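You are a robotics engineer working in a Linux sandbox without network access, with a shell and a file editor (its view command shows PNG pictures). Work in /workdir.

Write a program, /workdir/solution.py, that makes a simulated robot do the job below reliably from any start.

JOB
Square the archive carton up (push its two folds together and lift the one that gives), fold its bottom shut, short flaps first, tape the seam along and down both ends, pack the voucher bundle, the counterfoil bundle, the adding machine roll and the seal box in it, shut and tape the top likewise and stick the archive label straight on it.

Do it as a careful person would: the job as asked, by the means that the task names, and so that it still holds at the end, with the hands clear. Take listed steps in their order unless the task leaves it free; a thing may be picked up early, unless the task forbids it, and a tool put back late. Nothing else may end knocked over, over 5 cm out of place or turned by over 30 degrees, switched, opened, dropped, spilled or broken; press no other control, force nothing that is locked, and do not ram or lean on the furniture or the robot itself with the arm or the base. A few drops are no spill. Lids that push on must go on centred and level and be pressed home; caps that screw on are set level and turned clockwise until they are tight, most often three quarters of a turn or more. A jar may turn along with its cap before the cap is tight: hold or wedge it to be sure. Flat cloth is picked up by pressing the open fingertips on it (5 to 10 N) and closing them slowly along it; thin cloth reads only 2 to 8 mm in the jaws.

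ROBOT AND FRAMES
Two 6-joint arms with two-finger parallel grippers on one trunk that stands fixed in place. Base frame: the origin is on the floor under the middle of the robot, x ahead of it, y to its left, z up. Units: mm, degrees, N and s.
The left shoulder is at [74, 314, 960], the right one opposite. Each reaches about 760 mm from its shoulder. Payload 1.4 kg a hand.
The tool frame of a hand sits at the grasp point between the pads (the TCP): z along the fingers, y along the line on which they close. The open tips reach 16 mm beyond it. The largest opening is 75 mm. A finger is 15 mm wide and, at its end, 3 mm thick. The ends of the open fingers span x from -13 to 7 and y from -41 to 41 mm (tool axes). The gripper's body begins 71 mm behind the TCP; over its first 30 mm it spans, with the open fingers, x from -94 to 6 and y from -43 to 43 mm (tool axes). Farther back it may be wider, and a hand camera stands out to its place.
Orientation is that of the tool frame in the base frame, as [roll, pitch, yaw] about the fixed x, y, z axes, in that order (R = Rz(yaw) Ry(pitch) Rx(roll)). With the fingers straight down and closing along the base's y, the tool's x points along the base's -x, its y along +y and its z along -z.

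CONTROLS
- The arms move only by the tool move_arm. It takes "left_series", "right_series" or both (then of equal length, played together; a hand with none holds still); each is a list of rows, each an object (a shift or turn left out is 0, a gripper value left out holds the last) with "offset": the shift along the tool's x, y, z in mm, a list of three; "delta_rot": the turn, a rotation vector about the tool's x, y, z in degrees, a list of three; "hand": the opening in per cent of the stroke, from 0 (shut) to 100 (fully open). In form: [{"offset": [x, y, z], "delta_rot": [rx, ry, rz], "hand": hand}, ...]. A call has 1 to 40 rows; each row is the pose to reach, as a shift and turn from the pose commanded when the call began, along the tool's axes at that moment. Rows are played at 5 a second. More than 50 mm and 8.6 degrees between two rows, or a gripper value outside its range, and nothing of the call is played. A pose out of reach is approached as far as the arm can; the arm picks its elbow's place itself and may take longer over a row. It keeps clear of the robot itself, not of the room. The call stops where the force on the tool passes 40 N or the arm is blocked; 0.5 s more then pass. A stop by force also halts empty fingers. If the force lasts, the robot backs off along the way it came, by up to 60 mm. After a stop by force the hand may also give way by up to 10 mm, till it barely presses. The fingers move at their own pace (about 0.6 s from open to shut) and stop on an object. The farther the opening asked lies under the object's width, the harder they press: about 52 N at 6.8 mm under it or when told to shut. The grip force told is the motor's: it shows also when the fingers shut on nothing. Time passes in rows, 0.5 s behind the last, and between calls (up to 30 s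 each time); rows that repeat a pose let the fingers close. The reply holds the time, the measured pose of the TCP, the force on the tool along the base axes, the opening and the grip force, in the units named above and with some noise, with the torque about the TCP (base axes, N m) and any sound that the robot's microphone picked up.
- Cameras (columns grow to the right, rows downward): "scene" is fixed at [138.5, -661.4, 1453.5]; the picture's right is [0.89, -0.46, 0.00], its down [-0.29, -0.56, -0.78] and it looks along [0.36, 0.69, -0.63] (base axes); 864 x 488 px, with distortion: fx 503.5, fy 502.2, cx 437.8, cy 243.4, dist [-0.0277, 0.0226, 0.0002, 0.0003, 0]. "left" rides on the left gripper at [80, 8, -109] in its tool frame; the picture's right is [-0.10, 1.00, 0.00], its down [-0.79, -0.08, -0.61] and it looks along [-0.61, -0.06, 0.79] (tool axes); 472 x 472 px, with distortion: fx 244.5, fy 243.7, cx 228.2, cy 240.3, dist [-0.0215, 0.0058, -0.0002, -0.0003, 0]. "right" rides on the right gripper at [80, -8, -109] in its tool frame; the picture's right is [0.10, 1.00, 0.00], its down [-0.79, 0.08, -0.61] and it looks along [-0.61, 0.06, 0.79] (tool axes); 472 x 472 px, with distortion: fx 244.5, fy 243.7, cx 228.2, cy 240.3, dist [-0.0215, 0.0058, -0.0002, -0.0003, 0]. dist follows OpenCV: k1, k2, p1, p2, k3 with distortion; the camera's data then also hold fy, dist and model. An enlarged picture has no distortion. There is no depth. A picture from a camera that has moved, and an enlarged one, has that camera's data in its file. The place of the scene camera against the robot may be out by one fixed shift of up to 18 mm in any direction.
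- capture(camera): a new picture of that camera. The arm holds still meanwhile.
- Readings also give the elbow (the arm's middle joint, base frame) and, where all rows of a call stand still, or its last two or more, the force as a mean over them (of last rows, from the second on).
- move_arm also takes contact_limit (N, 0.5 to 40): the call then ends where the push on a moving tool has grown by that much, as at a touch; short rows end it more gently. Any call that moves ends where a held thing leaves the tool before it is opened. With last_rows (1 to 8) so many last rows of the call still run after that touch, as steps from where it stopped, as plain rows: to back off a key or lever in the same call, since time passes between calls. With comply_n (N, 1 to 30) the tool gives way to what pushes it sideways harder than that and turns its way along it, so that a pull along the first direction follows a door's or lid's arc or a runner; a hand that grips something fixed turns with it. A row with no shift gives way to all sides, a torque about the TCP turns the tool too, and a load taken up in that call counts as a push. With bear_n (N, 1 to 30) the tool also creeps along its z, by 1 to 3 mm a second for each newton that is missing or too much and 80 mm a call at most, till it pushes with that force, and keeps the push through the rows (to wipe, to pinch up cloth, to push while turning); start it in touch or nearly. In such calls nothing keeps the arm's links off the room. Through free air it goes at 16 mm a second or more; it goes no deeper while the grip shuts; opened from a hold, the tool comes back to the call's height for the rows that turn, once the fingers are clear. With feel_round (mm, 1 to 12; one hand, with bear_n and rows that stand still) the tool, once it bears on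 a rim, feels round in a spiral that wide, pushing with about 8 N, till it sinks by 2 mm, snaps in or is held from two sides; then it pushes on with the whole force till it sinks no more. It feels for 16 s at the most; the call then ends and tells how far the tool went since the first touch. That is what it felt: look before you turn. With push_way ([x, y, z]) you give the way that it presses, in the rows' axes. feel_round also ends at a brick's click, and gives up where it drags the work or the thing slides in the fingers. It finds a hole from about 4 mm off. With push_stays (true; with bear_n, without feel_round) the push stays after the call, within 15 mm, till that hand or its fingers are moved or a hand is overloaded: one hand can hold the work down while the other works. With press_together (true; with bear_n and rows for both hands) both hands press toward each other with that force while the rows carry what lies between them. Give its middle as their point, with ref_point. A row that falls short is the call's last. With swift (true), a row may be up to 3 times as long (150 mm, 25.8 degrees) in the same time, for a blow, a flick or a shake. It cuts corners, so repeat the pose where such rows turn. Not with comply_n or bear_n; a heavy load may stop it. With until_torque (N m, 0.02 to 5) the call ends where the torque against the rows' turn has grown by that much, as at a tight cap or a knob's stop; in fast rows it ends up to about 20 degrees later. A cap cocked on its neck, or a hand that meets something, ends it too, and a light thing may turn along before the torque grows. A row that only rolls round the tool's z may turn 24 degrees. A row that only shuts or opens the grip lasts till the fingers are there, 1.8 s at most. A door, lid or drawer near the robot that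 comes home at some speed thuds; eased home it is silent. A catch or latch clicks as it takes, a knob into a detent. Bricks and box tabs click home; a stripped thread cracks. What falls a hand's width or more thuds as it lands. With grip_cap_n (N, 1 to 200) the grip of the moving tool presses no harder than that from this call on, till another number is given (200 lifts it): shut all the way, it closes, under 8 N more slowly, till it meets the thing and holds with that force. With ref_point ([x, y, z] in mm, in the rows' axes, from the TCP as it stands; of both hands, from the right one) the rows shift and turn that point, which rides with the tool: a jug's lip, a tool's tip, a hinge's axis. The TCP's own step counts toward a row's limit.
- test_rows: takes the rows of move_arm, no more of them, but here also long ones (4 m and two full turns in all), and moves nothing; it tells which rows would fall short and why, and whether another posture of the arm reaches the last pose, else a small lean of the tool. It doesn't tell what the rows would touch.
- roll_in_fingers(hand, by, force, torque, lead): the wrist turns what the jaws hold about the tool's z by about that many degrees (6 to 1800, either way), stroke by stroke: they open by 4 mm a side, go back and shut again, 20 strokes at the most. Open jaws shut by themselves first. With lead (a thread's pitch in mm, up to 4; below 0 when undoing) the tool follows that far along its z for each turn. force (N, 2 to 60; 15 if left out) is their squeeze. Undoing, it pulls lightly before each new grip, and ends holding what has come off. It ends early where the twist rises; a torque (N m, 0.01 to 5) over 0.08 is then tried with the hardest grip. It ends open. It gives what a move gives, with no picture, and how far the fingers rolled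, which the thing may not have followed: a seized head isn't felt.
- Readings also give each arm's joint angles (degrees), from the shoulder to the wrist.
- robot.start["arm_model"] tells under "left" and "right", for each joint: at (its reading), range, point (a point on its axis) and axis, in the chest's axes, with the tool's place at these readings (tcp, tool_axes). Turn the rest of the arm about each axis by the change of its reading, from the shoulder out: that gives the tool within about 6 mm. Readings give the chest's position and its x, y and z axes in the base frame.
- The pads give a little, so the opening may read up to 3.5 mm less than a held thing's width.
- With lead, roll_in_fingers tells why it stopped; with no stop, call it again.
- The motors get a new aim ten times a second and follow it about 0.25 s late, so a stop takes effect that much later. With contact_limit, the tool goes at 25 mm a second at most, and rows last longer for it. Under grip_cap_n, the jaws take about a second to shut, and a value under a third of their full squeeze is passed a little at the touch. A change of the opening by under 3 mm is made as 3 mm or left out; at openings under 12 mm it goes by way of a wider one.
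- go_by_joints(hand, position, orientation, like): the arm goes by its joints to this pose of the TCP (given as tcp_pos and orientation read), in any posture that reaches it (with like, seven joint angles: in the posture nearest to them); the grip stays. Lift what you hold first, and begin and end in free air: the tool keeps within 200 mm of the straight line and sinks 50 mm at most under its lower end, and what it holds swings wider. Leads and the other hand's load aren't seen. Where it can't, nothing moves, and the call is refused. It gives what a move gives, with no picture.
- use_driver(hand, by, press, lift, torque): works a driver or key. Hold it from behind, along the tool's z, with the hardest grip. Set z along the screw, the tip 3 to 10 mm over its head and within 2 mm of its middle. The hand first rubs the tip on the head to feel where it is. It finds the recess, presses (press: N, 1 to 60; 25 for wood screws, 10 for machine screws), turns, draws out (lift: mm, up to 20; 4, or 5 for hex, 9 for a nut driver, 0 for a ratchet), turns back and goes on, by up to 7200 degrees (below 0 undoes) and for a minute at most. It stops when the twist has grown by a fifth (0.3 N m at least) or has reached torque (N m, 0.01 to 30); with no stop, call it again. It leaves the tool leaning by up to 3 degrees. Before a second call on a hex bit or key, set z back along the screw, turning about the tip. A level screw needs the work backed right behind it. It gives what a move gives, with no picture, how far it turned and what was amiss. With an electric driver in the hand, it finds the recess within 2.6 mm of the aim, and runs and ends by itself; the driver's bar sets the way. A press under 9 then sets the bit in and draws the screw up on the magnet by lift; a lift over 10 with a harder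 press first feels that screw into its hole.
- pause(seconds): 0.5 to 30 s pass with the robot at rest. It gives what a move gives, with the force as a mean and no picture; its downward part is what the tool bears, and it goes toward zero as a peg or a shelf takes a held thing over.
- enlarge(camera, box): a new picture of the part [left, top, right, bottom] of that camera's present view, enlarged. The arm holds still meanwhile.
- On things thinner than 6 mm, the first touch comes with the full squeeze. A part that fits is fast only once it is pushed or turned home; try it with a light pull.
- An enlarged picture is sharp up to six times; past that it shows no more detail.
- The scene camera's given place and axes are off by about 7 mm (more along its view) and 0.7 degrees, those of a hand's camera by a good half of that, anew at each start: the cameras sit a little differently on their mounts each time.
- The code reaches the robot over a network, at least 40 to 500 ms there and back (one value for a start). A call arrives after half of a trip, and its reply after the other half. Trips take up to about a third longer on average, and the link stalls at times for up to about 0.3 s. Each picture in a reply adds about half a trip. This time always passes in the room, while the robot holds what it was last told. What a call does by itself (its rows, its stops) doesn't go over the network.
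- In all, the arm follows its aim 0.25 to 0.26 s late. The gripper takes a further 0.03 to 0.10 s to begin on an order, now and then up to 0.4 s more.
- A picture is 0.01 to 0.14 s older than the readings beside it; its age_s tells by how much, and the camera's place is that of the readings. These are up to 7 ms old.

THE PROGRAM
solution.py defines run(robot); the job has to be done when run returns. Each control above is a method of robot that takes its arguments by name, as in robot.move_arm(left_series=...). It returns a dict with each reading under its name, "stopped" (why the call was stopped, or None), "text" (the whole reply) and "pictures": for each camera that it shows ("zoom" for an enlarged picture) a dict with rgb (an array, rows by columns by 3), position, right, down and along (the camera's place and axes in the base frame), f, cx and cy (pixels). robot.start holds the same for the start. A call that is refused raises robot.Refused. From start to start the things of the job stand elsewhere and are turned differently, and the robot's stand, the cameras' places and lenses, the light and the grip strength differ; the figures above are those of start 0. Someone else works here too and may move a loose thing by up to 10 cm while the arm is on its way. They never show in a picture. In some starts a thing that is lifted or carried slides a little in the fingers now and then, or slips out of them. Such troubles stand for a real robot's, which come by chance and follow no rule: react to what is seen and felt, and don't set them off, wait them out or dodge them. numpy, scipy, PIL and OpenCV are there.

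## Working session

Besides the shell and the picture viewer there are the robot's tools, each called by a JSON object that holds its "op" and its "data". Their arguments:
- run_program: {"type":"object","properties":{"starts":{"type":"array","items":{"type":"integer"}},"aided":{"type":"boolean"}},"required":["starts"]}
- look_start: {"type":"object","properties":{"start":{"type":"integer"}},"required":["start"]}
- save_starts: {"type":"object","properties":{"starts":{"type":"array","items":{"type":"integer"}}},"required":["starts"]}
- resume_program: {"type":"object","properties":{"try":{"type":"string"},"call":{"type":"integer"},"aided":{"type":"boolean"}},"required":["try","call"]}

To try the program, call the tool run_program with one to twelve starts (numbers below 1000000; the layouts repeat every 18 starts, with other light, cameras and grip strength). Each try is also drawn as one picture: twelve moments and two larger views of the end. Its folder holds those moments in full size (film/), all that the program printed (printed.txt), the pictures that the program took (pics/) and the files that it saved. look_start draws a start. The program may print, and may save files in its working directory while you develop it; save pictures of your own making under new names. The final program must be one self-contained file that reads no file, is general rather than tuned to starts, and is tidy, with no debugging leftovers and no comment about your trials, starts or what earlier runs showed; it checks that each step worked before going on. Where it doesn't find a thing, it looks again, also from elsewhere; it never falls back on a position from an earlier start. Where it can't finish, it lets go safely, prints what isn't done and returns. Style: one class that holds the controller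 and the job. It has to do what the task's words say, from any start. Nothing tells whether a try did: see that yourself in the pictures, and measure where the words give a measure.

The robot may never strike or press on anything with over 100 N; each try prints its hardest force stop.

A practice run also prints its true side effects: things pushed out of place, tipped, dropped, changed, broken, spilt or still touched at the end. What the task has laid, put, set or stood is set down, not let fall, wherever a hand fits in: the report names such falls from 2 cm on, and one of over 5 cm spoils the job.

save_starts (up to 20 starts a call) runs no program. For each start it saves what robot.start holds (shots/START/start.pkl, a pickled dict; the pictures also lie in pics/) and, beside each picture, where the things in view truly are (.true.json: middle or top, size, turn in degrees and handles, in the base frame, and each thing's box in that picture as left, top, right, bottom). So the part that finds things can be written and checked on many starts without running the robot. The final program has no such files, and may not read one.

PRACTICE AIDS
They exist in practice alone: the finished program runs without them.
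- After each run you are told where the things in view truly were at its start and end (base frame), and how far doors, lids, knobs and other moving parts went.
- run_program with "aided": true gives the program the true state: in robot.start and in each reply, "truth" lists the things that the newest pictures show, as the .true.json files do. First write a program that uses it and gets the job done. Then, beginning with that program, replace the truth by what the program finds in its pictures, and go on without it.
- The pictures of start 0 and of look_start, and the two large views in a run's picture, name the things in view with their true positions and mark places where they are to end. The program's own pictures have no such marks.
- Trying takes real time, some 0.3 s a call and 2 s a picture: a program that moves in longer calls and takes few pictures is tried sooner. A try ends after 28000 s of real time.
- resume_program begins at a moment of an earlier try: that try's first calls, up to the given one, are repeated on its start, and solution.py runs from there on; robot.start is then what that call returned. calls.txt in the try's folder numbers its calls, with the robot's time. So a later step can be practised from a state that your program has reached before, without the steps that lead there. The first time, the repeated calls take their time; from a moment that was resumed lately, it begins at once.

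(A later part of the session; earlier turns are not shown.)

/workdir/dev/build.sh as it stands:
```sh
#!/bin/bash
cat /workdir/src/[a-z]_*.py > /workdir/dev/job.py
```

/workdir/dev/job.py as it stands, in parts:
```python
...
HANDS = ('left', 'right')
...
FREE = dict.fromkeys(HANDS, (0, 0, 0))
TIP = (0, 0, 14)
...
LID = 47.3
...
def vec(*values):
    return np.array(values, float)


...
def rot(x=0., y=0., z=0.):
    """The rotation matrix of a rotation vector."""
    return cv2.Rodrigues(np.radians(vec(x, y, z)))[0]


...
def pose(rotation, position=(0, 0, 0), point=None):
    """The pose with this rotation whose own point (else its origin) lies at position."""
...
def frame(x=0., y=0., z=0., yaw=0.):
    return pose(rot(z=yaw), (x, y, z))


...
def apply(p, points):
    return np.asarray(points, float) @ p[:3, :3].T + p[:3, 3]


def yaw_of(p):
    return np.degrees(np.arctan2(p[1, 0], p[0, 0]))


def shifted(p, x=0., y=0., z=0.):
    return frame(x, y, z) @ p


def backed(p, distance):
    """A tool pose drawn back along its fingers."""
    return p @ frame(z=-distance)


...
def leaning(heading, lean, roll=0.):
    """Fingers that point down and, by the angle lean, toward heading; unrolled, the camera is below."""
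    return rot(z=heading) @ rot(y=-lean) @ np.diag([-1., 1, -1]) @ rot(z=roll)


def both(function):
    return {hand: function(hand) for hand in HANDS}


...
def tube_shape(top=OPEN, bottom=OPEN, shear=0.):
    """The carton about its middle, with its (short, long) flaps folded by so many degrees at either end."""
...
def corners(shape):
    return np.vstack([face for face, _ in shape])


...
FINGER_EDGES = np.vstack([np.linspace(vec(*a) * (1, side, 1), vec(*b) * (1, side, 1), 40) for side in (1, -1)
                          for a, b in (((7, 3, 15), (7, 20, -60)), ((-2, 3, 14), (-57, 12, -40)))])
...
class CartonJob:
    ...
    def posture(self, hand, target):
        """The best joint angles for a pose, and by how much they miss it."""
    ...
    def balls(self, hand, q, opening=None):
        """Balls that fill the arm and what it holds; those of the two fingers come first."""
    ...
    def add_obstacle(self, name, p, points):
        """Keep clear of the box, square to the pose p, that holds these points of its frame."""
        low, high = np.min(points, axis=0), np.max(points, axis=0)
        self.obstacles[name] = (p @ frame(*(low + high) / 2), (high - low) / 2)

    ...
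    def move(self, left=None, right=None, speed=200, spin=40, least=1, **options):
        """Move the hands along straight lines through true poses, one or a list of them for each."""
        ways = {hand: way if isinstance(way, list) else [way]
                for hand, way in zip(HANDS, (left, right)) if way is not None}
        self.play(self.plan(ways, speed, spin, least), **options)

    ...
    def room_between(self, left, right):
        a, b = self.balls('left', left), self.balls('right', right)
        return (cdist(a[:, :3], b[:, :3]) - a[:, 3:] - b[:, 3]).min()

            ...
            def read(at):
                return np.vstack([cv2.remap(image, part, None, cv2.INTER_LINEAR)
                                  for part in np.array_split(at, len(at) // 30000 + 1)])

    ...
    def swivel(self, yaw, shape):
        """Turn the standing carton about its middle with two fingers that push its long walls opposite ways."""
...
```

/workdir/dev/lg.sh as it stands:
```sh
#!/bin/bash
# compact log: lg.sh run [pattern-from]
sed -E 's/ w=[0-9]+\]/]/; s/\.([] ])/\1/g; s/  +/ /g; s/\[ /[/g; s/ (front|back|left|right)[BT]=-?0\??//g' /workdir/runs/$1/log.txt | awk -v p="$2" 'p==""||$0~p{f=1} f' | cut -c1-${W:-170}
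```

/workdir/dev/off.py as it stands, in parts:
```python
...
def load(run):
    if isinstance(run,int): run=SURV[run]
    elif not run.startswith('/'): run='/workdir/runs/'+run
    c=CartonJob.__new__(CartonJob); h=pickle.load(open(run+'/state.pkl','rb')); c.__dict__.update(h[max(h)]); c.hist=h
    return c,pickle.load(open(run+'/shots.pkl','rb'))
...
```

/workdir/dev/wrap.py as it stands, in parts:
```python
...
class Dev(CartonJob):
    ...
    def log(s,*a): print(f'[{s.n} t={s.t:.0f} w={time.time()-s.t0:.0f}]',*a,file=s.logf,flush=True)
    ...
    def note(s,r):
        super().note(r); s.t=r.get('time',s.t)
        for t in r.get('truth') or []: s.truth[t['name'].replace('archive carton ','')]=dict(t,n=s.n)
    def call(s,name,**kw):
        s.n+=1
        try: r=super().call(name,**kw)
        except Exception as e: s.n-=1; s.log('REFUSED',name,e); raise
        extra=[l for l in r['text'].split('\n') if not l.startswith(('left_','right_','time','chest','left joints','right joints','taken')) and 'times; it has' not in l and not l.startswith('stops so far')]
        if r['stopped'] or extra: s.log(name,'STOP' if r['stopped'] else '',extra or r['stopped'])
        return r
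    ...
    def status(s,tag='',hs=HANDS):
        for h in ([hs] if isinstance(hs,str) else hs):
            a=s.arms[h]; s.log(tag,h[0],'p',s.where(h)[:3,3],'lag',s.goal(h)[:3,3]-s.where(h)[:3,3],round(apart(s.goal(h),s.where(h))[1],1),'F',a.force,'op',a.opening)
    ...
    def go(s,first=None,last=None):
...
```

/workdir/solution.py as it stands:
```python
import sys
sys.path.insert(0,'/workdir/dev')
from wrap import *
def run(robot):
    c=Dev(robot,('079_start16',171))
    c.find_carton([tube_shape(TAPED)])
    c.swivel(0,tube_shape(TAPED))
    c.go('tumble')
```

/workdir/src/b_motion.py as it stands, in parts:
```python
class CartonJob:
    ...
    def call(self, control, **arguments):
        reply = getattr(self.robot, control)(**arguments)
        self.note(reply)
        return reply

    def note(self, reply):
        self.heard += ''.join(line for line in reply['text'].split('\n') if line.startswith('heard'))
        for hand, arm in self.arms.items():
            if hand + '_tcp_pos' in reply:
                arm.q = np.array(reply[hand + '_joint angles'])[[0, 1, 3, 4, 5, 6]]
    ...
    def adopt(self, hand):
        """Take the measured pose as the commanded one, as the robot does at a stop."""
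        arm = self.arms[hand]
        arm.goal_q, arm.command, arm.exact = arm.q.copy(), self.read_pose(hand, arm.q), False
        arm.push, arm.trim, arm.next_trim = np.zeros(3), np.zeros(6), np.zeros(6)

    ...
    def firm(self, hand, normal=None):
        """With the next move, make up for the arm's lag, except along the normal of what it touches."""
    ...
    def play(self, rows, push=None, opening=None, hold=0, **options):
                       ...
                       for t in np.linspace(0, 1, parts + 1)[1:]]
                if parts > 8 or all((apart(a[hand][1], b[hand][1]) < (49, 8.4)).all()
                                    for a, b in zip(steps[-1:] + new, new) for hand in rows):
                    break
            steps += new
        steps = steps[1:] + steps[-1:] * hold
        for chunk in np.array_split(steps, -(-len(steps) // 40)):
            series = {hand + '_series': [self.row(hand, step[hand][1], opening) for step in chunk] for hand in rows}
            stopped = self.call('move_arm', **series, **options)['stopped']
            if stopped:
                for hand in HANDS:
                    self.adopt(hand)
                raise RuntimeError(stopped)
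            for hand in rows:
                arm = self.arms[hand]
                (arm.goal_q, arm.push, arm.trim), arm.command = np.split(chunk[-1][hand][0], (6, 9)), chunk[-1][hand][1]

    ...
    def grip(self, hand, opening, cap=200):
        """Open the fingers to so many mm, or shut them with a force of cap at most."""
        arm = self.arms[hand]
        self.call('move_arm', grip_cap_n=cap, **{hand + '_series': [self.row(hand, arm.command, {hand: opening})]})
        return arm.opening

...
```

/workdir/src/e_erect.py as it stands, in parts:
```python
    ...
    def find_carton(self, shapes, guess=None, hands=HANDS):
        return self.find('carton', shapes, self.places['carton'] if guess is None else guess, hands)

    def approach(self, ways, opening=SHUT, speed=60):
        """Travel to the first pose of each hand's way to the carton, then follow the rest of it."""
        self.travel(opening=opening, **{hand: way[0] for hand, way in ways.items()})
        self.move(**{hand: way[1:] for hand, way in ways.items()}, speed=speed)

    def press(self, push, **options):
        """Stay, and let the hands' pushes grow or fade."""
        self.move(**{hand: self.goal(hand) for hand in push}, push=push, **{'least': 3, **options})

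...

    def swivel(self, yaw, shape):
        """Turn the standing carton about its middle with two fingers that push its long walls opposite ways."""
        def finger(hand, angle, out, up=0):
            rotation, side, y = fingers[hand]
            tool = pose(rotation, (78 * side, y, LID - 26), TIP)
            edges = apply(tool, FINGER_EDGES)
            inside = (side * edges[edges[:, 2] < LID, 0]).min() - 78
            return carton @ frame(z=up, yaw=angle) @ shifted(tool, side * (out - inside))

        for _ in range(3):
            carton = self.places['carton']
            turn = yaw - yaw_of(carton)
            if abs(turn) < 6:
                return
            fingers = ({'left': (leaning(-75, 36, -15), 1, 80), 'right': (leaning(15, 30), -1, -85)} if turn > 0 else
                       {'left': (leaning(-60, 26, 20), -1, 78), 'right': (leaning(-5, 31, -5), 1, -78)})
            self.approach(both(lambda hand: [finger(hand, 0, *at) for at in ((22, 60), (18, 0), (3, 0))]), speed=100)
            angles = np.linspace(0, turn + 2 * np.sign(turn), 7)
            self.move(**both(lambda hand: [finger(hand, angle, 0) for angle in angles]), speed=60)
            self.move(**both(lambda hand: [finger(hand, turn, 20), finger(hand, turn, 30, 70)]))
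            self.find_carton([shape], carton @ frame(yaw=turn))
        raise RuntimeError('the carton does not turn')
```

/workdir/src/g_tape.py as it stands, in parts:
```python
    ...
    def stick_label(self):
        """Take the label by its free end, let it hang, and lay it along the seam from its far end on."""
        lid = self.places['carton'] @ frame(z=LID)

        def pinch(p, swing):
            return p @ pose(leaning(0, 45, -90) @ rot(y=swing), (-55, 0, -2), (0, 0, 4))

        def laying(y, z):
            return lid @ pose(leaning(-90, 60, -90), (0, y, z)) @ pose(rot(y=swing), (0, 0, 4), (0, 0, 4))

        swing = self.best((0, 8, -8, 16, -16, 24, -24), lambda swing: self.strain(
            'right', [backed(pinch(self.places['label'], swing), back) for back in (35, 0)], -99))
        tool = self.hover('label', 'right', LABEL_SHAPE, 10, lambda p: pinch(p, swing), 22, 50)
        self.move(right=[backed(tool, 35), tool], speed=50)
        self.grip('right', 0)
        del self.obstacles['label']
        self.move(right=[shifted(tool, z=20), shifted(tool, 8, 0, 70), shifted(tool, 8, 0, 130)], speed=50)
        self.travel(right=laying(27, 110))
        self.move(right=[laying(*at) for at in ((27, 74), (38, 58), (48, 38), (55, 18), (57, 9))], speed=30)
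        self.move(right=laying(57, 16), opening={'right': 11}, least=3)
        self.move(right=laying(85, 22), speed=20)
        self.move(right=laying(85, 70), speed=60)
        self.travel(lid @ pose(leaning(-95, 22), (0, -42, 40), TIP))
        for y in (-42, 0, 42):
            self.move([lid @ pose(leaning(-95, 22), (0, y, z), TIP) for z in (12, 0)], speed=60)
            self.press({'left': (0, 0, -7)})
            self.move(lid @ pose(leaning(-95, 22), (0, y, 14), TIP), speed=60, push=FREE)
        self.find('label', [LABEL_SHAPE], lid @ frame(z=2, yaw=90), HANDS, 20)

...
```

```bash
cd /workdir; cat runs/081_start16/log.txt | tail -3; cat runs/081_start16/calls.txt | tail -3; ls runs/081_start16 runs/081_start16/film; cat > /tmp/v3.py <<'E'
import sys; sys.path.insert(0,'/workdir/dev')
from off import *
c,shots=load('079_start16')
c.log=lambda *a:None
c.places['carton']=frame(434.7,-25.3,871.3,61.7); c.add_obstacle('carton',c.places['carton'],corners(tube_shape(TAPED)))
def play(rows,**k):
    n=len(next(iter(rows.values())))
    for i in range(n):
        q={h:rows[h][i] if h in rows else c.arms[h].goal_q for h in HANDS}
        a,b=c.balls('left',q['left'],0),c.balls('right',q['right'],0)
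        D=cdist(a[:,:3],b[:,:3])-a[:,3:]-b[:,3]; k=np.unravel_index(D.argmin(),D.shape)
        print(i,round(D.min()),k,q['left'].round(),q['right'].round(),a[k[0]].round(),b[k[1]].round())
    for h in rows: c.arms[h].goal_q=rows[h][-1]
    raise SystemExit
c.play=play
c.swivel(0,tube_shape(TAPED))
E
python /tmp/v3.py | sed 's/np.int64//g'
```

```text
[175 t=336 w=5] FOUND carton 0 [434.7 -25.3 871.3] 61.7 err [-4.  -0.4] -0.3 age 0
[175 t=336 w=5]  carton [403.0, -92.0, 871.0] -28.0 90 175 backB=90 backT=1 backW=92 frontB=90 frontT=0 leftB=92 leftT=0 leftW=87 manila folder cover=0? rightB=91 rightT=0? rightW=87 white-clipped folder cover=0?
[176 t=343 w=8] move_arm STOP ['left hand out of reach, approached as far as the arm can: row 14 (row 14: the arm would meet the other arm; short by 13.0 mm and 2.0 degrees)', 'right hand out of reach, approached as far as the arm can: row 14 (row 14: the arm would meet the other arm; short by 13.0 mm and 0.0 degrees)', 'stopped in row 14 (left hand): the arm was blocked (arm near the other arm); the commanded pose is now the measured one']
174 337.1 s capture
175 337.6 s enlarge
176 343.0 s move_arm
runs/081_start16:
calls.txt
film
film.png
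log.txt
pics
printed.txt
solution.py

runs/081_start16/film:
00_334s.png
01_334s.png
02_334s.png
03_334s.png
04_334s.png
05_334s.png
06_343s.png
07_343s.png
08_343s.png
09_343s.png
10_343s.png
11_343s.png
0 313 ((16), (18)) [ 17. -16. 114.  41.  60. -36.] [  1. -14. 111.  54.  51. -47.] [ 317.  140. 1152.   17.] [ 317. -207. 1152.   17.]
1 289 ((16), (18)) [ 20. -12. 110.  43.  63. -31.] [  3.  -8. 105.  55.  53. -45.] [ 328.  125. 1152.   17.] [ 340. -197. 1161.   17.]
2 262 ((16), (18)) [ 23.  -9. 106.  45.  67. -26.] [  5.  -3.  98.  56.  54. -43.] [ 338.  109. 1151.   17.] [ 363. -186. 1168.   17.]
3 234 ((16), (18)) [ 26.  -5. 102.  47.  71. -21.] [  7.   2.  92.  56.  56. -41.] [ 347.   92. 1148.   17.] [ 386. -173. 1172.   17.]
4 205 ((16), (18)) [ 29.  -2.  99.  48.  75. -16.] [  9.   7.  85.  57.  58. -40.] [ 355.   74. 1145.   17.] [ 408. -158. 1174.   17.]
5 177 ((16), (18)) [ 32.   2.  95.  50.  78. -11.] [ 12.  13.  79.  57.  60. -38.] [ 362.   55. 1140.   17.] [ 429. -141. 1175.   17.]
6 150 ((16), (18)) [35.  6. 91. 52. 82. -6.] [ 14.  18.  72.  58.  62. -36.] [ 367.   37. 1135.   17.] [ 448. -124. 1173.   17.]
7 126 ((16), (18)) [38.  9. 87. 54. 86. -1.] [ 16.  23.  66.  59.  64. -35.] [ 370.   18. 1129.   17.] [ 466. -104. 1169.   17.]
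8 109 ((16), (18)) [42. 13. 83. 56. 89.  4.] [ 18.  28.  59.  59.  66. -33.] [ 372.   -2. 1123.   17.] [ 482.  -84. 1163.   17.]
9 97 ((16), (21)) [45. 16. 80. 58. 93.  9.] [ 20.  34.  53.  60.  68. -31.] [ 372.  -21. 1116.   17.] [ 485.  -86. 1133.   17.]
10 85 ((34), (40)) [48. 20. 76. 60. 97. 14.] [ 22.  39.  46.  60.  70. -29.] [ 355.   -9. 1192.   40.] [ 400. -162. 1247.   44.]
11 47 ((34), (39)) [ 51.  24.  72.  62. 100.  19.] [ 24.  44.  39.  61.  72. -28.] [ 347.  -34. 1185.   40.] [ 363. -163. 1228.   50.]
12 10 ((34), (39)) [ 54.  27.  68.  64. 104.  24.] [ 26.  49.  33.  61.  74. -26.] [ 336.  -59. 1177.   40.] [ 371. -145. 1213.   50.]
13 -29 ((34), (38)) [ 57.  31.  65.  66. 108.  29.] [ 28.  55.  26.  62.  76. -24.] [ 324.  -84. 1168.   40.] [ 332. -151. 1187.   60.]
14 -59 ((34), (38)) [ 60.  34.  61.  68. 112.  34.] [ 31.  60.  20.  63.  78. -23.] [ 309. -107. 1158.   40.] [ 336. -135. 1169.   60.]
15 -92 ((34), (37)) [ 63.  38.  57.  69. 115.  39.] [ 33.  65.  13.  63.  79. -21.] [ 293. -130. 1147.   40.] [ 296. -147. 1137.   72.]
```

```bash
cd /workdir; cat > /tmp/v2.py <<'E'
import sys; sys.path.insert(0,'/workdir/dev')
from off import *
c,shots=load('079_start16')
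del c.obstacles['carton']
def fing(carton,rotation,side,y,angle,out,up,k):
    tool = pose(rot(z=-k*(60+angle))@rotation, (78 * side, y, LID - 26), TIP)
    edges = apply(tool, FINGER_EDGES)
    inside = (side * edges[edges[:, 2] < LID, 0]).min() - 78
    return carton @ frame(z=up, yaw=angle) @ shifted(tool, side * (out - inside))
for cx,cy in ((435,-25),(470,-60),(410,20)):
  carton=frame(cx,cy,ON_FLAPS,60)
  for L,R in [((-55,26,20),(-5,31,-5)),((-75,30,20),(-5,31,-5)),((-75,30,0),(-5,31,-5)),((-75,36,-15),(-5,31,-5)),((-65,30,0),(-20,31,-5))]:
    o=[]
    for a,out,up in ((0,22,60),(0,0,0),(-20,0,0),(-40,0,0),(-62,0,0),(-60,30,70)):
        l=c.posture('left',fing(carton,leaning(*L),-1,78,a,out,up,1)); r=c.posture('right',fing(carton,leaning(*R),1,-78,a,out,up,0))
        o.append(f'{c.room_between(l[0],r[0]):.0f}/{l[1].sum():.0f}/{r[1].sum():.0f}')
    print(L,R,*o)
  for L,R in [((-60,30,0),(40,30,0)),((-45,30,0),(70,30,0)),((-75,30,0),(75,30,0))]:
    o=[]
    for a,out,up in ((0,22,60),(0,0,0),(-20,0,0),(-40,0,0),(-62,0,0),(-60,30,70)):
        l=c.posture('left',fing(carton,leaning(*L),1,-78,a,out,up,1)); r=c.posture('right',fing(carton,leaning(*R),-1,78,a,out,up,1))
        o.append(f'{c.room_between(l[0],r[0]):.0f}/{l[1].sum():.0f}/{r[1].sum():.0f}')
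    print(' x',L,R,*o)
E
python /tmp/v2.py
```

```text
(-55, 26, 20) (-5, 31, -5) -53/0/10 -35/0/0 39/0/0 92/0/0 92/0/0 121/0/0
(-75, 30, 20) (-5, 31, -5) -37/0/10 -15/0/0 56/0/0 109/0/0 104/0/0 132/0/0
(-75, 30, 0) (-5, 31, -5) -43/0/10 -20/0/0 54/0/0 101/0/0 102/0/0 127/0/0
(-75, 36, -15) (-5, 31, -5) -28/0/10 -2/0/0 74/0/0 109/0/0 114/0/0 138/0/0
(-65, 30, 0) (-20, 31, -5) -48/0/9 -21/0/0 44/0/0 73/0/0 73/0/0 108/0/2
 x (-60, 30, 0) (40, 30, 0) 134/1/0 100/0/0 28/0/0 -33/5/0 -84/7/0 -47/19/0
 x (-45, 30, 0) (70, 30, 0) 134/0/0 96/0/0 35/0/0 -31/4/0 -65/6/0 -47/18/0
 x (-75, 30, 0) (75, 30, 0) 152/5/0 113/0/0 46/4/0 -22/7/0 -78/9/0 -44/20/0
(-55, 26, 20) (-5, 31, -5) -63/0/13 -49/0/4 14/0/0 77/0/0 92/0/0 108/0/2
(-75, 30, 20) (-5, 31, -5) -53/0/13 -32/0/4 32/0/0 97/0/0 104/0/0 125/0/2
(-75, 30, 0) (-5, 31, -5) -58/0/13 -37/0/4 30/0/0 95/0/0 102/0/0 122/0/2
(-75, 36, -15) (-5, 31, -5) -40/0/13 -17/0/4 53/0/0 109/0/0 114/0/0 135/0/2
(-65, 30, 0) (-20, 31, -5) -65/0/12 -45/0/2 20/0/0 73/0/0 73/0/0 109/0/5
 x (-60, 30, 0) (40, 30, 0) 150/12/0 108/6/0 44/12/0 -18/16/0 -67/19/0 -27/31/0
 x (-45, 30, 0) (70, 30, 0) 142/9/0 100/4/0 42/10/0 -23/16/0 -62/18/0 -28/30/0
 x (-75, 30, 0) (75, 30, 0) 153/15/0 121/9/0 57/15/0 -14/18/0 -71/21/0 -26/32/0
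(-55, 26, 20) (-5, 31, -5) -29/0/11 -15/0/1 55/0/0 96/0/0 92/0/0 121/0/0
(-75, 30, 20) (-5, 31, -5) -14/0/11 2/0/1 73/0/0 109/0/0 103/0/0 132/0/0
(-75, 30, 0) (-5, 31, -5) -22/0/11 -4/0/1 68/0/0 101/0/0 102/0/0 127/0/0
(-75, 36, -15) (-5, 31, -5) -8/0/11 14/0/1 86/0/0 108/0/0 113/0/0 137/0/0
(-65, 30, 0) (-20, 31, -5) -28/0/11 -11/0/0 58/0/0 72/0/0 73/0/0 108/0/2
 x (-60, 30, 0) (40, 30, 0) 118/0/0 93/0/0 30/0/0 -24/0/0 -53/0/0 -64/8/0
 x (-45, 30, 0) (70, 30, 0) 124/0/0 89/0/0 35/0/0 -23/0/0 -46/0/0 -64/7/0
 x (-75, 30, 0) (75, 30, 0) 134/0/0 106/0/0 41/0/0 -25/0/0 -61/0/0 -61/10/0
```

```bash
cd /workdir; python - <<'E'
s=open('src/e_erect.py').read()
old=s[s.index('    def swivel'):]
new='''    def swivel(self, yaw, shape):
        """Turn the standing carton about its middle between two fingers: left by its sides, right by its ends."""
        def finger(hand, angle, out, up=0):
            rotation, place, normal = fingers[hand]
            tool = pose(rotation, (*place, LID - 28), TIP)
            edges = apply(tool, FINGER_EDGES)
            inside = ((edges - (*place, 0)) @ normal)[edges[:, 2] < LID].min()
            return carton @ frame(z=up, yaw=angle) @ shifted(tool, *vec(*normal) * (out - inside))

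        def squeeze(angle):
            return both(lambda hand: carton[:3, :3] @ rot(z=angle) @ fingers[hand][2] * (-3.5 if turn < 0 else 0))

        for _ in range(3):
            carton = self.places['carton']
            turn = yaw - yaw_of(carton)
            if abs(turn) < 6:
                return
            fingers = ({'left': (leaning(-75, 36, -15), (77, 80), (1, 0, 0)),
                        'right': (leaning(15, 30), (-77, -85), (-1, 0, 0))} if turn > 0 else
                       {'left': (leaning(-60, 28, -25), (12, 113), (0, 1, 0)),
                        'right': (leaning(15, 28, 15), (-12, -113), (0, -1, 0))})
            self.approach(both(lambda hand: [finger(hand, 0, *at) for at in ((22, 60), (18, 0), (1, 0))]), speed=100)
            self.press(squeeze(0))
            angles = np.linspace(0, turn + 2 * np.sign(turn), 7)
            self.move(**both(lambda hand: [finger(hand, angle, 0) for angle in angles]), speed=60, push=squeeze(turn))
            self.press(FREE)
            self.move(**both(lambda hand: [finger(hand, turn, 20), finger(hand, turn, 30, 70)]))
            self.find_carton([shape], carton @ frame(yaw=turn))
        raise RuntimeError('the carton does not turn')
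'''
s=s.replace(old,new)
open('src/e_erect.py','w').write(s)
E
bash dev/build.sh; python /tmp/v3.py | sed 's/np.int64//g' | tail -3; sed -i 's/^    c.find_carton.*/    c.find_carton([tube_shape(TAPED)])/' solution.py
```

```text
15 187 ((34), (37)) [ 46.   0. 108.  47. 107.  58.] [ 15.  54.  25.  80.  65. -38.] [ 301.   62. 1153.   40.] [ 307. -235. 1182.   72.]
16 170 ((34), (37)) [ 48.   1. 108.  48. 110.  64.] [ 16.  58.  19.  82.  66. -37.] [ 295.   52. 1149.   40.] [ 316. -228. 1165.   72.]
17 154 ((34), (37)) [ 50.   2. 108.  48. 113.  70.] [ 17.  63.  13.  84.  67. -36.] [ 289.   42. 1145.   40.] [ 323. -222. 1148.   72.]
```

{"op": "resume_program", "data": {"try": "079_start16", "call": 171, "aided": true}}

```text
start 16: the program ran to its end; ended at 791 s after 213 calls; force stops 1, the hardest at 40 N; side effects: none; picture: runs/082_start16/film.png
truly, at the start (base frame, mm): archive carton middle [480.0, -10.0, 752.0], turned -90.0 degrees; voucher bundle middle [394.0, 282.0, 776.0], turned -99.0 degrees; archive carton inside top [440.0, -10.0, 828.0], turned -90.0 degrees; counterfoil bundle middle [590.0, 251.0, 774.0], turned -99.0 degrees; adding machine roll middle [499.0, 310.0, 781.0], turned -99.0 degrees; seal box middle [485.0, 223.0, 777.0], turned -99.0 degrees; archive label middle [413.0, -400.0, 837.0], turned -90.0 degrees; label feeder middle [439.0, -400.0, 799.0], turned -90.0 degrees; tape board middle [495.0, -470.0, 764.0], turned -90.0 degrees; red tape gun middle [559.0, -472.0, 791.0], turned -90.0 degrees; archive carton right bottom flap middle [400.0, -195.0, 754.0], turned to -0.0 degrees (shut 90.0, open 0.0); archive carton back bottom flap middle [396.0, -160.0, 761.0], turned to 0.0 degrees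 (shut 90.0, open 0.0); goods board middle [495.0, 266.0, 764.0], turned -99.0 degrees; archive carton back wall middle [480.0, -160.0, 761.0], turned to 178.0 degrees (shut 90.0, open 0.0)
truly, at the end (base frame, mm): archive carton middle [489.0, 33.0, 797.0], turned -34.0 degrees; voucher bundle middle [457.0, 7.0, 771.0], turned 146.0 degrees; archive label middle [459.0, -29.0, 845.0], turned -120.0 degrees; label feeder middle [439.0, -400.0, 799.0], turned -90.0 degrees; goods board middle [495.0, 266.0, 764.0], turned -99.0 degrees; tape board middle [495.0, -470.0, 764.0], turned -90.0 degrees; red tape gun middle [559.0, -473.0, 791.0], turned -90.0 degrees; archive carton back wall middle [409.0, -99.0, 797.0], turned to 92.5 degrees (shut 90.0, open 0.0); archive carton back top flap middle [431.0, -67.0, 843.0], turned to 90.3 degrees (shut 90.0, open 0.0); archive carton right top flap middle [510.0, -75.0, 839.0], turned to 90.1 degrees (shut 90.0, open 0.0); archive carton left wall middle [356.0, 29.0, 797.0], turned to 87.5 degrees (shut 90.0, open 0.0); archive carton left top flap middle [389.0, 9.0, 839.0], turned to 90.0 degrees (shut 90.0, open 0.0); archive carton right wall middle [542.0, -95.0, 797.0], turned to 87.5 degrees (shut 90.0, open 0.0); archive carton back bottom flap middle [431.0, -67.0, 752.0], turned to 90.0 degrees (shut 90.0, open 0.0); archive carton front top flap middle [468.0, 1.0, 843.0], turned to 90.3 degrees (shut 90.0, open 0.0)
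truly, parts that move: archive carton right bottom flap turns from 90 (shut) to 0 (open) degrees: -0 at the start, -0 to 91 on the way, 89.7 at the end; archive carton back bottom flap turns from 90 (shut) to 0 (open) degrees: 0 at the start, 0 to 90.3 on the way, 90 at the end; archive carton back wall turns from 90 (shut) to 0 (open) degrees: 178 at the start, 92.5 to 178 on the way, 92.5 at the end; archive carton left bottom flap turns from 90 (shut) to 0 (open) degrees: 92.4 at the start, 89.7 to 92.4 on the way, 89.7 at the end; archive carton left wall turns from 90 (shut) to 0 (open) degrees: 87.5 at the start, 87.5 to 87.5 on the way, 87.5 at the end; archive carton front bottom flap turns from 90 (shut) to 0 (open) degrees: 90.3 at the start, 90 to 90.3 on the way, 90 at the end; archive carton left top flap turns from 90 (shut) to 0 (open) degrees: -0 at the start, -1.5 to 100.8 on the way, 90 at the end; archive carton front top flap turns from 90 (shut) to 0 (open) degrees: 0.1 at the start, -6.6 to 90.3 on the way, 90.3 at the end
```

```bash
cd /workdir; W=150 bash dev/lg.sh 082_start16 | grep -vE '^\[[0-9]+ t=[0-9]+\] carton|lay_tape' | head -190
```

```text
[175 t=336] score 0.54 0 from guess [3.3 0.8]
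[175 t=336] FOUND carton 0 [434 -24.9 871.3] 61.7 err [-4.6 -0 ] -0.3 age 0
[177 t=346] swivel:1094 l p[327 45 905] lag[-0 -2 -2] F[-2 2 0] o0 r p[536 -97 904] lag[-3 -2 -1] F[1 0 0] o0
[178 t=348] swivel:1095 l p[332 41 907] lag[-5 2 -4] F[-2 1 0] o0 r p[532 -94 907] lag[1 -5 -4] F[5 -0 1] o0
[179 t=351] swivel:1097 l p[449 98 905] lag[-2 2 -2] F[1 2 0] o0 r p[418 -140 911] lag[-7 -6 -8] F[0 -2 1] o0
[180 t=353] swivel:1098 l p[449 101 904] lag[-1 -0 -1] F[-0 -1 1] o0 r p[412 -144 905] lag[-1 -2 -2] F[-2 -1 -1] o0
[181 t=354] swivel:1099 l p[442 130 970] lag[1 1 3] F[-2 0 -2] o0 r p[414 -177 972] lag[2 1 1] F[-1 -0 -0] o0
[185 t=357] score 0.55 0 from guess [3 1.7]
[185 t=357] FOUND carton 0 [437 -25.3 871.3] -1.7 err [-4.9 -4.6] 0.3 age 0
[185 t=357] MARK tumble
[187 t=366] tumble:1060 l p[382 106 882] lag[-2 -3 0] F[-1 3 2] o46 r p[376 -154 884] lag[-4 3 -2] F[0 -2 1] o0
[188 t=368] tumble:1061 l p[381 104 883] lag[-1 -1 -1] F[0 10 -0] o46 r p[376 -152 885] lag[-3 2 -3] F[-2 -10 2] o0
[189 t=374] tumble:1063 l p[455 100 896] lag[1 0 -5] F[-4 9 0] o46 r p[450 -154 896] lag[-6 3 -4] F[1 -10 -1] o0
[190 t=376] tumble:1065 l p[457 103 890] lag[-1 -3 -4] F[-3 0 1] o46 r p[454 -156 893] lag[-9 5 -7] F[1 -1 0] o0
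[191 t=377] tumble:1066 l p[455 120 889] lag[1 0 4] F[-2 -1 0] o46 r p[444 -170 894] lag[-0 -1 -0] F[1 0 -0] o0
[195 t=380] score 0.56 0 from guess [15.4 0.2]
[195 t=380] FOUND carton 0 [447.6 -25.6 827 ] -1.5 err [69.6 -3.3] 0.5 age 0
[195 t=380] MARK stand_box
[197 t=390] upend:1037 l p[343 18 908] lag[1 -1 -1] F[-2 0 2] o34
[199 t=395] upend:1040 l p[451 11 962] lag[2 -1 5] F[-2 1 -2] o3
[200 t=399] upend:1041 l p[513 9 906] lag[2 1 -5] F[-4 2 -1] o3
[202 t=403] upend:1043 l p[513 35 987] lag[-1 -0 1] F[-4 2 -2] o22
[206 t=406] score 0.42 0 from guess [6.5 0.2]
[206 t=406] FOUND carton 0 [438.5 -36.4 797.3] 0.2 err [-8.5 -3.4] 0.2 age 0
[206 t=406] MARK pack
[209 t=417] score 0.63 0 from guess [0.8 0 ]
[209 t=417] FOUND voucher bundle 0 [384.6 282.7 762 ] 80.7 err [-9.4 0.7] -0.3 age 0
[210 t=421] pack_good:1209 l p[388 292 789] lag[-2 0 -2] F[-0 0 1] o66
[212 t=425] pack_good:1214 l p[386 293 850] lag[1 -0 2] F[-0 -1 -2] o50
[214 t=436] pack_good:1216 l p[469 -31 798] lag[1 0 -1] F[3 -4 -1] o50
[215 t=438] pack_good:1217 l p[470 -31 787] lag[1 -0 -1] F[-1 1 -2] o50
[217 t=441] pack_good:1220 l p[457 -30 941] lag[-0 -0 5] F[1 -0 -1] o59
[221 t=451] score 0.47 0 from guess [12.4 0 ]
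[221 t=451] FOUND counterfoil bundle 0 [590.6 251.3 762 ] -98.9 err [0.6 0.3] 0.1 age 0
[224 t=454] score 0.47 0 from guess [2.9 0.6]
[224 t=454] FOUND counterfoil bundle 0 [589 248.9 762 ] -99.5 err [-1 -2.1] -0.5 age 0
[225 t=458] pack_good:1209 l p[590 261 787] lag[1 -2 -4] F[-1 1 1] o59
[227 t=462] pack_good:1214 l p[602 260 848] lag[-12 -1 -0] F[0 -1 -0] o44
[230 t=475] pack_good:1216 l p[417 -31 796] lag[-2 -1 -5] F[1 -0 0] o44
[231 t=477] pack_good:1217 l p[417 -31 782] lag[-3 -1 -1] F[2 -3 -1] o44
[233 t=480] pack_good:1220 l p[420 -28 938] lag[1 -3 2] F[2 -2 1] o53
[237 t=491] score 0.70 0 from guess [1.5 0 ]
[237 t=491] FOUND adding machine roll 0 [489.5 309.9 762 ] 0.0 err [-9.5 -0.1] 9.0 age 0
[238 t=494] pack_good:1209 l p[491 312 801] lag[-1 -2 -4] F[-0 -0 -0] o69
[240 t=498] pack_good:1214 l p[490 311 861] lag[-0 -1 1] F[0 0 -2] o52
[243 t=511] pack_good:1216 l p[467 -23 834] lag[1 -1 -0] F[1 -1 0] o52
[244 t=512] pack_good:1217 l p[469 -25 827] lag[0 1 -4] F[-0 0 -1] o52
[246 t=516] pack_good:1220 l p[458 -23 956] lag[0 -1 -0] F[-0 1 -0] o61
[249 t=521] score 0.48 0 from guess [1.1 2.4]
[249 t=521] FOUND seal box 0 [475.8 223.7 762 ] -8.5 err [-9.2 0.7] 0.5 age 0
[250 t=525] pack_good:1209 l p[477 223 791] lag[-1 1 -2] F[1 -0 1] o56
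[252 t=529] pack_good:1214 l p[475 224 851] lag[1 -1 3] F[-1 0 -1] o39
[254 t=536] pack_good:1216 l p[416 -27 821] lag[-2 -2 -1] F[3 -2 -1] o39
[255 t=538] pack_good:1217 l p[414 -28 813] lag[-1 -0 -3] F[-2 3 -1] o39
[257 t=541] pack_good:1220 l p[419 -27 945] lag[1 -1 0] F[-2 3 -1] o48
[261 t=545] score 0.40 0 from guess [1.9 0.7]
[261 t=545] FOUND carton 0 [440 -35.2 797.3] 0.9 err [-8 -2.2] 0.9 age 0
[261 t=545] MARK fold_top
[263 t=552] fold_short_flaps:1126 l p[434 90 909] lag[1 -3 -1] F[-1 1 1] o0 r p[441 -162 909] lag[-1 4 -1] F[0 -1 -0] o0
[264 t=554] fold_short_flaps:1127 l p[433 71 906] lag[3 -4 -0] F[-2 4 2] o0 r p[440 -141 908] lag[-0 3 -3] F[0 -4 1] o0
[265 t=555] fold_short_flaps:1127 l p[433 47 890] lag[3 -1 3] F[2 2 3] o0 r p[437 -114 890] lag[2 -2 3] F[1 -3 2] o0
[266 t=557] fold_short_flaps:1127 l p[433 35 869] lag[3 -5 4] F[-3 3 5] o0 r p[437 -103 869] lag[2 2 4] F[1 -1 4] o0
[267 t=558] fold_short_flaps:1127 l p[433 29 848] lag[3 -6 5] F[-1 -1 4] o0 r p[435 -100 845] lag[4 6 8] F[-2 1 3] o0
[268 t=560] fold_short_flaps:1128 r p[438 -100 825] lag[0 2 0] F[-3 0 3] o0
[269 t=561] fold_short_flaps:1128 r p[439 -112 811] lag[-0 3 -1] F[1 2 1] o0
[270 t=565] fold_short_flaps:1129 r p[438 -127 799] lag[1 3 1] F[1 2 1] o0
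[271 t=568] fold_short_flaps:1130 r p[439 -159 937] lag[1 -0 3] F[-1 1 -1] o0
[273 t=573] plough:1148 r p[535 -40 915] lag[-3 -1 -6] F[1 -0 1] o0
[274 t=574] plough:1151 r p[520 -40 913] lag[-7 -1 -8] F[5 -1 3] o0
[275 t=576] plough:1151 r p[504 -40 909] lag[-11 -1 -12] F[3 -1 6] o0
[276 t=577] plough:1151 r p[476 -39 889] lag[-1 -2 -8] F[1 -1 4] o0
[277 t=579] fold_top:1172 l p[436 53 921] lag[1 1 2] F[-2 1 -1] o0
[279 t=585] plough:1148 l p[337 -40 919] lag[1 -1 -6] F[-3 2 1] o0
[280 t=586] plough:1151 l p[357 -38 915] lag[0 -1 -5] F[-2 1 4] o0
[281 t=588] plough:1151 l p[380 -38 904] lag[-2 -1 -3] F[-4 2 3] o0
[282 t=590] plough:1151 l p[397 -39 887] lag[-1 -1 -1] F[-4 0 3] o0
[283 t=591] plough:1151 l p[401 -38 880] lag[5 5 -8] F[-3 -1 6] o0 r p[469 -41 878] lag[-3 -7 -10] F[4 2 4] o0
[284 t=592] plough:1151 l p[406 -35 866] lag[7 7 -4] F[0 -3 7] o0 r p[467 -45 872] lag[-6 -8 -12] F[2 2 5] o0
[285 t=594] plough:1151 l p[408 -29 855] lag[10 5 -1] F[-1 -2 7] o0 r p[459 -52 856] lag[-3 -5 -3] F[1 1 6] o0
[287 t=600] leave_long_flaps:1156 l p[381 20 938] lag[1 0 2] F[0 0 -1] o0 r p[489 -101 929] lag[1 0 5] F[-0 1 -0] o0
[291 t=603] score 0.49 0 from guess [2.3 0.7]
[291 t=603] FOUND carton 0 [440.1 -37.5 797.3] 0.2 err [-7.9 -4.5] 0.2 age 0
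[291 t=603] MARK tape_top
[293 t=613] swivel:1094 l p[535 52 825] lag[-1 -2 3] F[4 -1 -0] o0 r p[345 -126 828] lag[-0 1 1] F[-3 -1 2] o0
[294 t=614] swivel:1095 l p[535 52 825] lag[-1 -2 3] F[2 -1 0] o0 r p[345 -125 827] lag[0 0 1] F[-2 -1 1] o0
[295 t=618] swivel:1097 l p[418 91 833] lag[-10 -4 -5] F[2 -0 1] o0 r p[466 -167 826] lag[4 5 2] F[-4 -1 -0] o0
[296 t=619] swivel:1098 l p[418 91 832] lag[-9 -4 -4] F[2 1 1] o0 r p[466 -167 826] lag[4 5 2] F[-1 -1 -0] o0
[297 t=621] swivel:1099 l p[427 113 897] lag[1 1 1] F[1 -0 -2] o0 r p[450 -187 897] lag[1 -1 2] F[2 -0 -1] o0
[301 t=624] score 0.46 0 from guess [6.6 2.2]
[301 t=624] FOUND carton 0 [446.6 -37.5 797.3] 56.8 err [-2.9 -3.5] 0.8 age 0
[304 t=630] score 0.44 0 from guess [1.4 0.2]
[304 t=630] FOUND gun 0 [562.3 -481.6 791 ] -90.0 err [2.3 -8.6] 0.0 age 0
[305 t=635] take_gun:1235 r p[538 -422 798] lag[-1 -1 -3] F[1 -1 0] o42
[307 t=638] take_gun:1240 r p[526 -422 921] lag[1 -1 4] F[3 -1 -3] o22
[315 t=656] move_arm ['heard: rip']
[316 t=657] move_arm ['heard: rip']
[318 t=660] move_arm ['heard: rip']
[323 t=668] move_arm ['heard: rip']
[324 t=670] move_arm ['heard: rip']
[325 t=672] move_arm ['heard: rip']
[326 t=673] move_arm ['heard: rip']
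[330 t=681] move_arm ['heard: rip']
[331 t=683] move_arm ['heard: rip']
[332 t=686] move_arm ['heard: rip']
[333 t=688] move_arm ['heard: rip']
[335 t=692] move_arm ['heard: rip']
[340 t=699] move_arm ['heard: rip']
[341 t=701] move_arm ['heard: rip']
[342 t=702] move_arm ['heard: rip']
[343 t=704] move_arm ['heard: snap, rip']
[344 t=706] move_arm ['heard: snap']
[350 t=722] put_gun_back:1247 r p[538 -421 813] lag[-1 -1 -6] F[0 1 -4] o22
[351 t=724] put_gun_back:1248 r p[539 -422 801] lag[-2 -1 -7] F[-1 0 -4] o22
[352 t=725] put_gun_back:1250 r p[537 -422 798] lag[0 -1 -3] F[-6 1 -0] o22
[354 t=728] put_gun_back:1252 r p[541 -422 873] lag[-4 -1 -3] F[2 -1 0] o42
[358 t=731] score 0.53 0 from guess [7.5 0.2]
[358 t=731] FOUND carton 0 [440.6 -33.1 797.3] 56.6 err [-5.9 -3.1] 0.6 age 0
[358 t=731] MARK stick_label
[361 t=740] score 0.84 0 from guess [2.7 0.5]
[361 t=740] FOUND label 0 [406.7 -401.1 840 ] 0.2 err [-6.3 -1.1] 0.2 age 0
[362 t=744] stick_label:1343 r p[351 -402 845] lag[-2 1 -4] F[0 0 1] o22
[363 t=745] move_arm STOP ['stopped in row 1 (right hand): the force on the tool passed its limit at 40 N (the readings are from after the stop); the 
[364 t=748] stick_label:1346 r p[360 -403 995] lag[-3 1 -24] F[-0 0 -1] o0
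[366 t=758] stick_label:1348 r p[404 -4 876] lag[-11 2 -22] F[-0 -0 1] o0
[367 t=759] stick_label:1349 r p[403 -4 876] lag[-10 2 -16] F[0 1 -0] o11
[368 t=762] stick_label:1350 r p[380 12 885] lag[-10 2 -19] F[-0 -1 -0] o11
[369 t=763] stick_label:1351 r p[375 12 928] lag[-6 2 -14] F[-0 -2 -0] o11
[371 t=769] stick_label:1354 l p[469 -55 864] lag[3 2 -6] F[2 -2 6] o0
[372 t=770] stick_label:1355 l p[468 -55 861] lag[3 2 -4] F[0 0 8] o0
[373 t=772] stick_label:1356 l p[469 -54 872] lag[2 1 -1] F[4 -3 2] o0
[374 t=774] stick_label:1354 l p[435 -30 864] lag[2 -0 -6] F[0 0 4] o0
[375 t=775] stick_label:1355 l p[433 -30 862] lag[3 -0 -4] F[-2 2 8] o0
[376 t=776] stick_label:1356 l p[433 -29 870] lag[4 -1 1] F[3 -2 -0] o0
[377 t=778] stick_label:1354 l p[398 -7 864] lag[3 1 -7] F[2 -2 3] o0
[378 t=780] stick_label:1355 l p[397 -7 862] lag[4 0 -5] F[-1 0 11] o0
[379 t=781] stick_label:1356 l p[397 -6 867] lag[4 -1 4] F[-1 2 -0] o0
[383 t=785] score 0.78 0 from guess [11.5 3 ]
[383 t=785] FOUND label 0 [450.8 -27.7 846.6] 149.6 err [-8.2 1.3] -0.4 age 0
[384 t=791] MARK END
```

View /workdir/runs/082_start16/film.png

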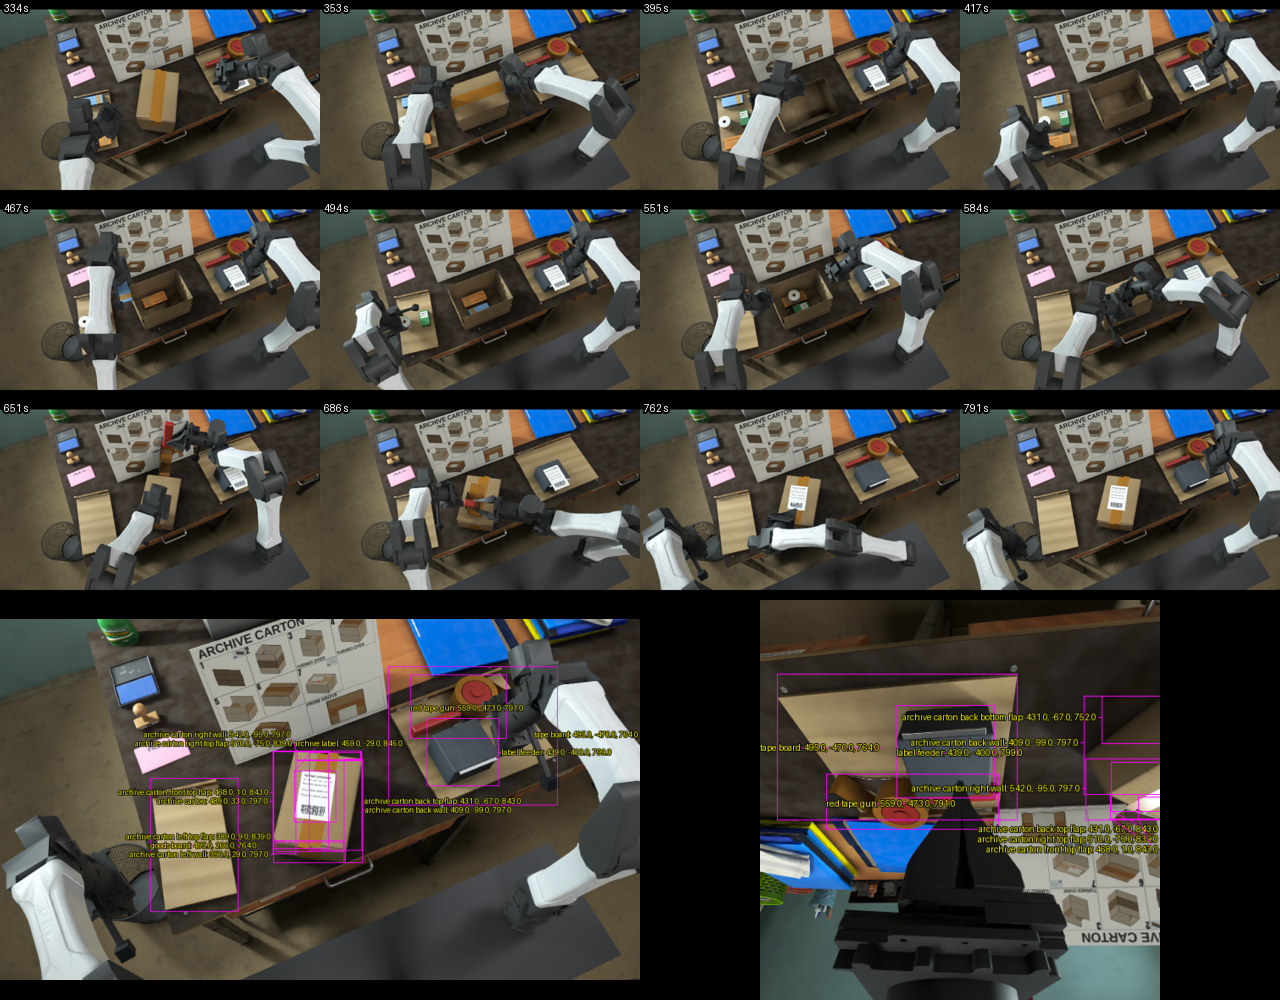

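```bash
cd /workdir; python - <<'E'
s=open('src/b_motion.py').read()
s=s.replace('''        self.note(reply)
        return reply
''','''        self.note(reply)
        if reply['stopped']:
            for hand in HANDS:
                self.adopt(hand)
            raise RuntimeError(reply['stopped'])
        return reply
''')
s=s.replace('''            stopped = self.call('move_arm', **series, **options)['stopped']
            if stopped:
                for hand in HANDS:
                    self.adopt(hand)
                raise RuntimeError(stopped)
''','''            self.call('move_arm', **series, **options)
''')
open('src/b_motion.py','w').write(s)
s=open('src/g_tape.py').read()
s=s.replace('''        self.move(right=[backed(tool, 35), tool], speed=50)
        self.grip('right', 0)
        del self.obstacles['label']
        self.move(right=[shifted(tool, z=20), shifted(tool, 8, 0, 70), shifted(tool, 8, 0, 130)], speed=50)
''','''        self.move(right=[backed(tool, 35), tool], speed=50)
        self.firm('right')
        self.move(right=[tool, shifted(tool, 4, 0, 15), shifted(tool, 10, 0, 29)], speed=30, least=2)
        self.grip('right', 0)
        del self.obstacles['label']
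        self.move(right=[shifted(tool, 14, 0, 70), shifted(tool, 14, 0, 130)], speed=50)
''')
open('src/g_tape.py','w').write(s)
s=open('dev/wrap.py').read()
s=s.replace("except Exception as e: s.n-=1; s.log('REFUSED',name,e); raise","except RuntimeError as e: s.log('STOP',name,str(e)[:200]); s.status(); raise\n        except Exception as e: s.n-=1; s.log('REFUSED',name,e); raise")
open('dev/wrap.py','w').write(s)
E
bash dev/build.sh; cat > dev/full.sh <<'F'
#!/bin/bash
cat > /workdir/solution.py <<G
import sys
sys.path.insert(0,'/workdir/dev')
from wrap import *
def run(robot):
    Dev(robot).go($1)
G
bash /workdir/dev/build.sh
F
bash dev/full.sh
```

```text
(no output)
```

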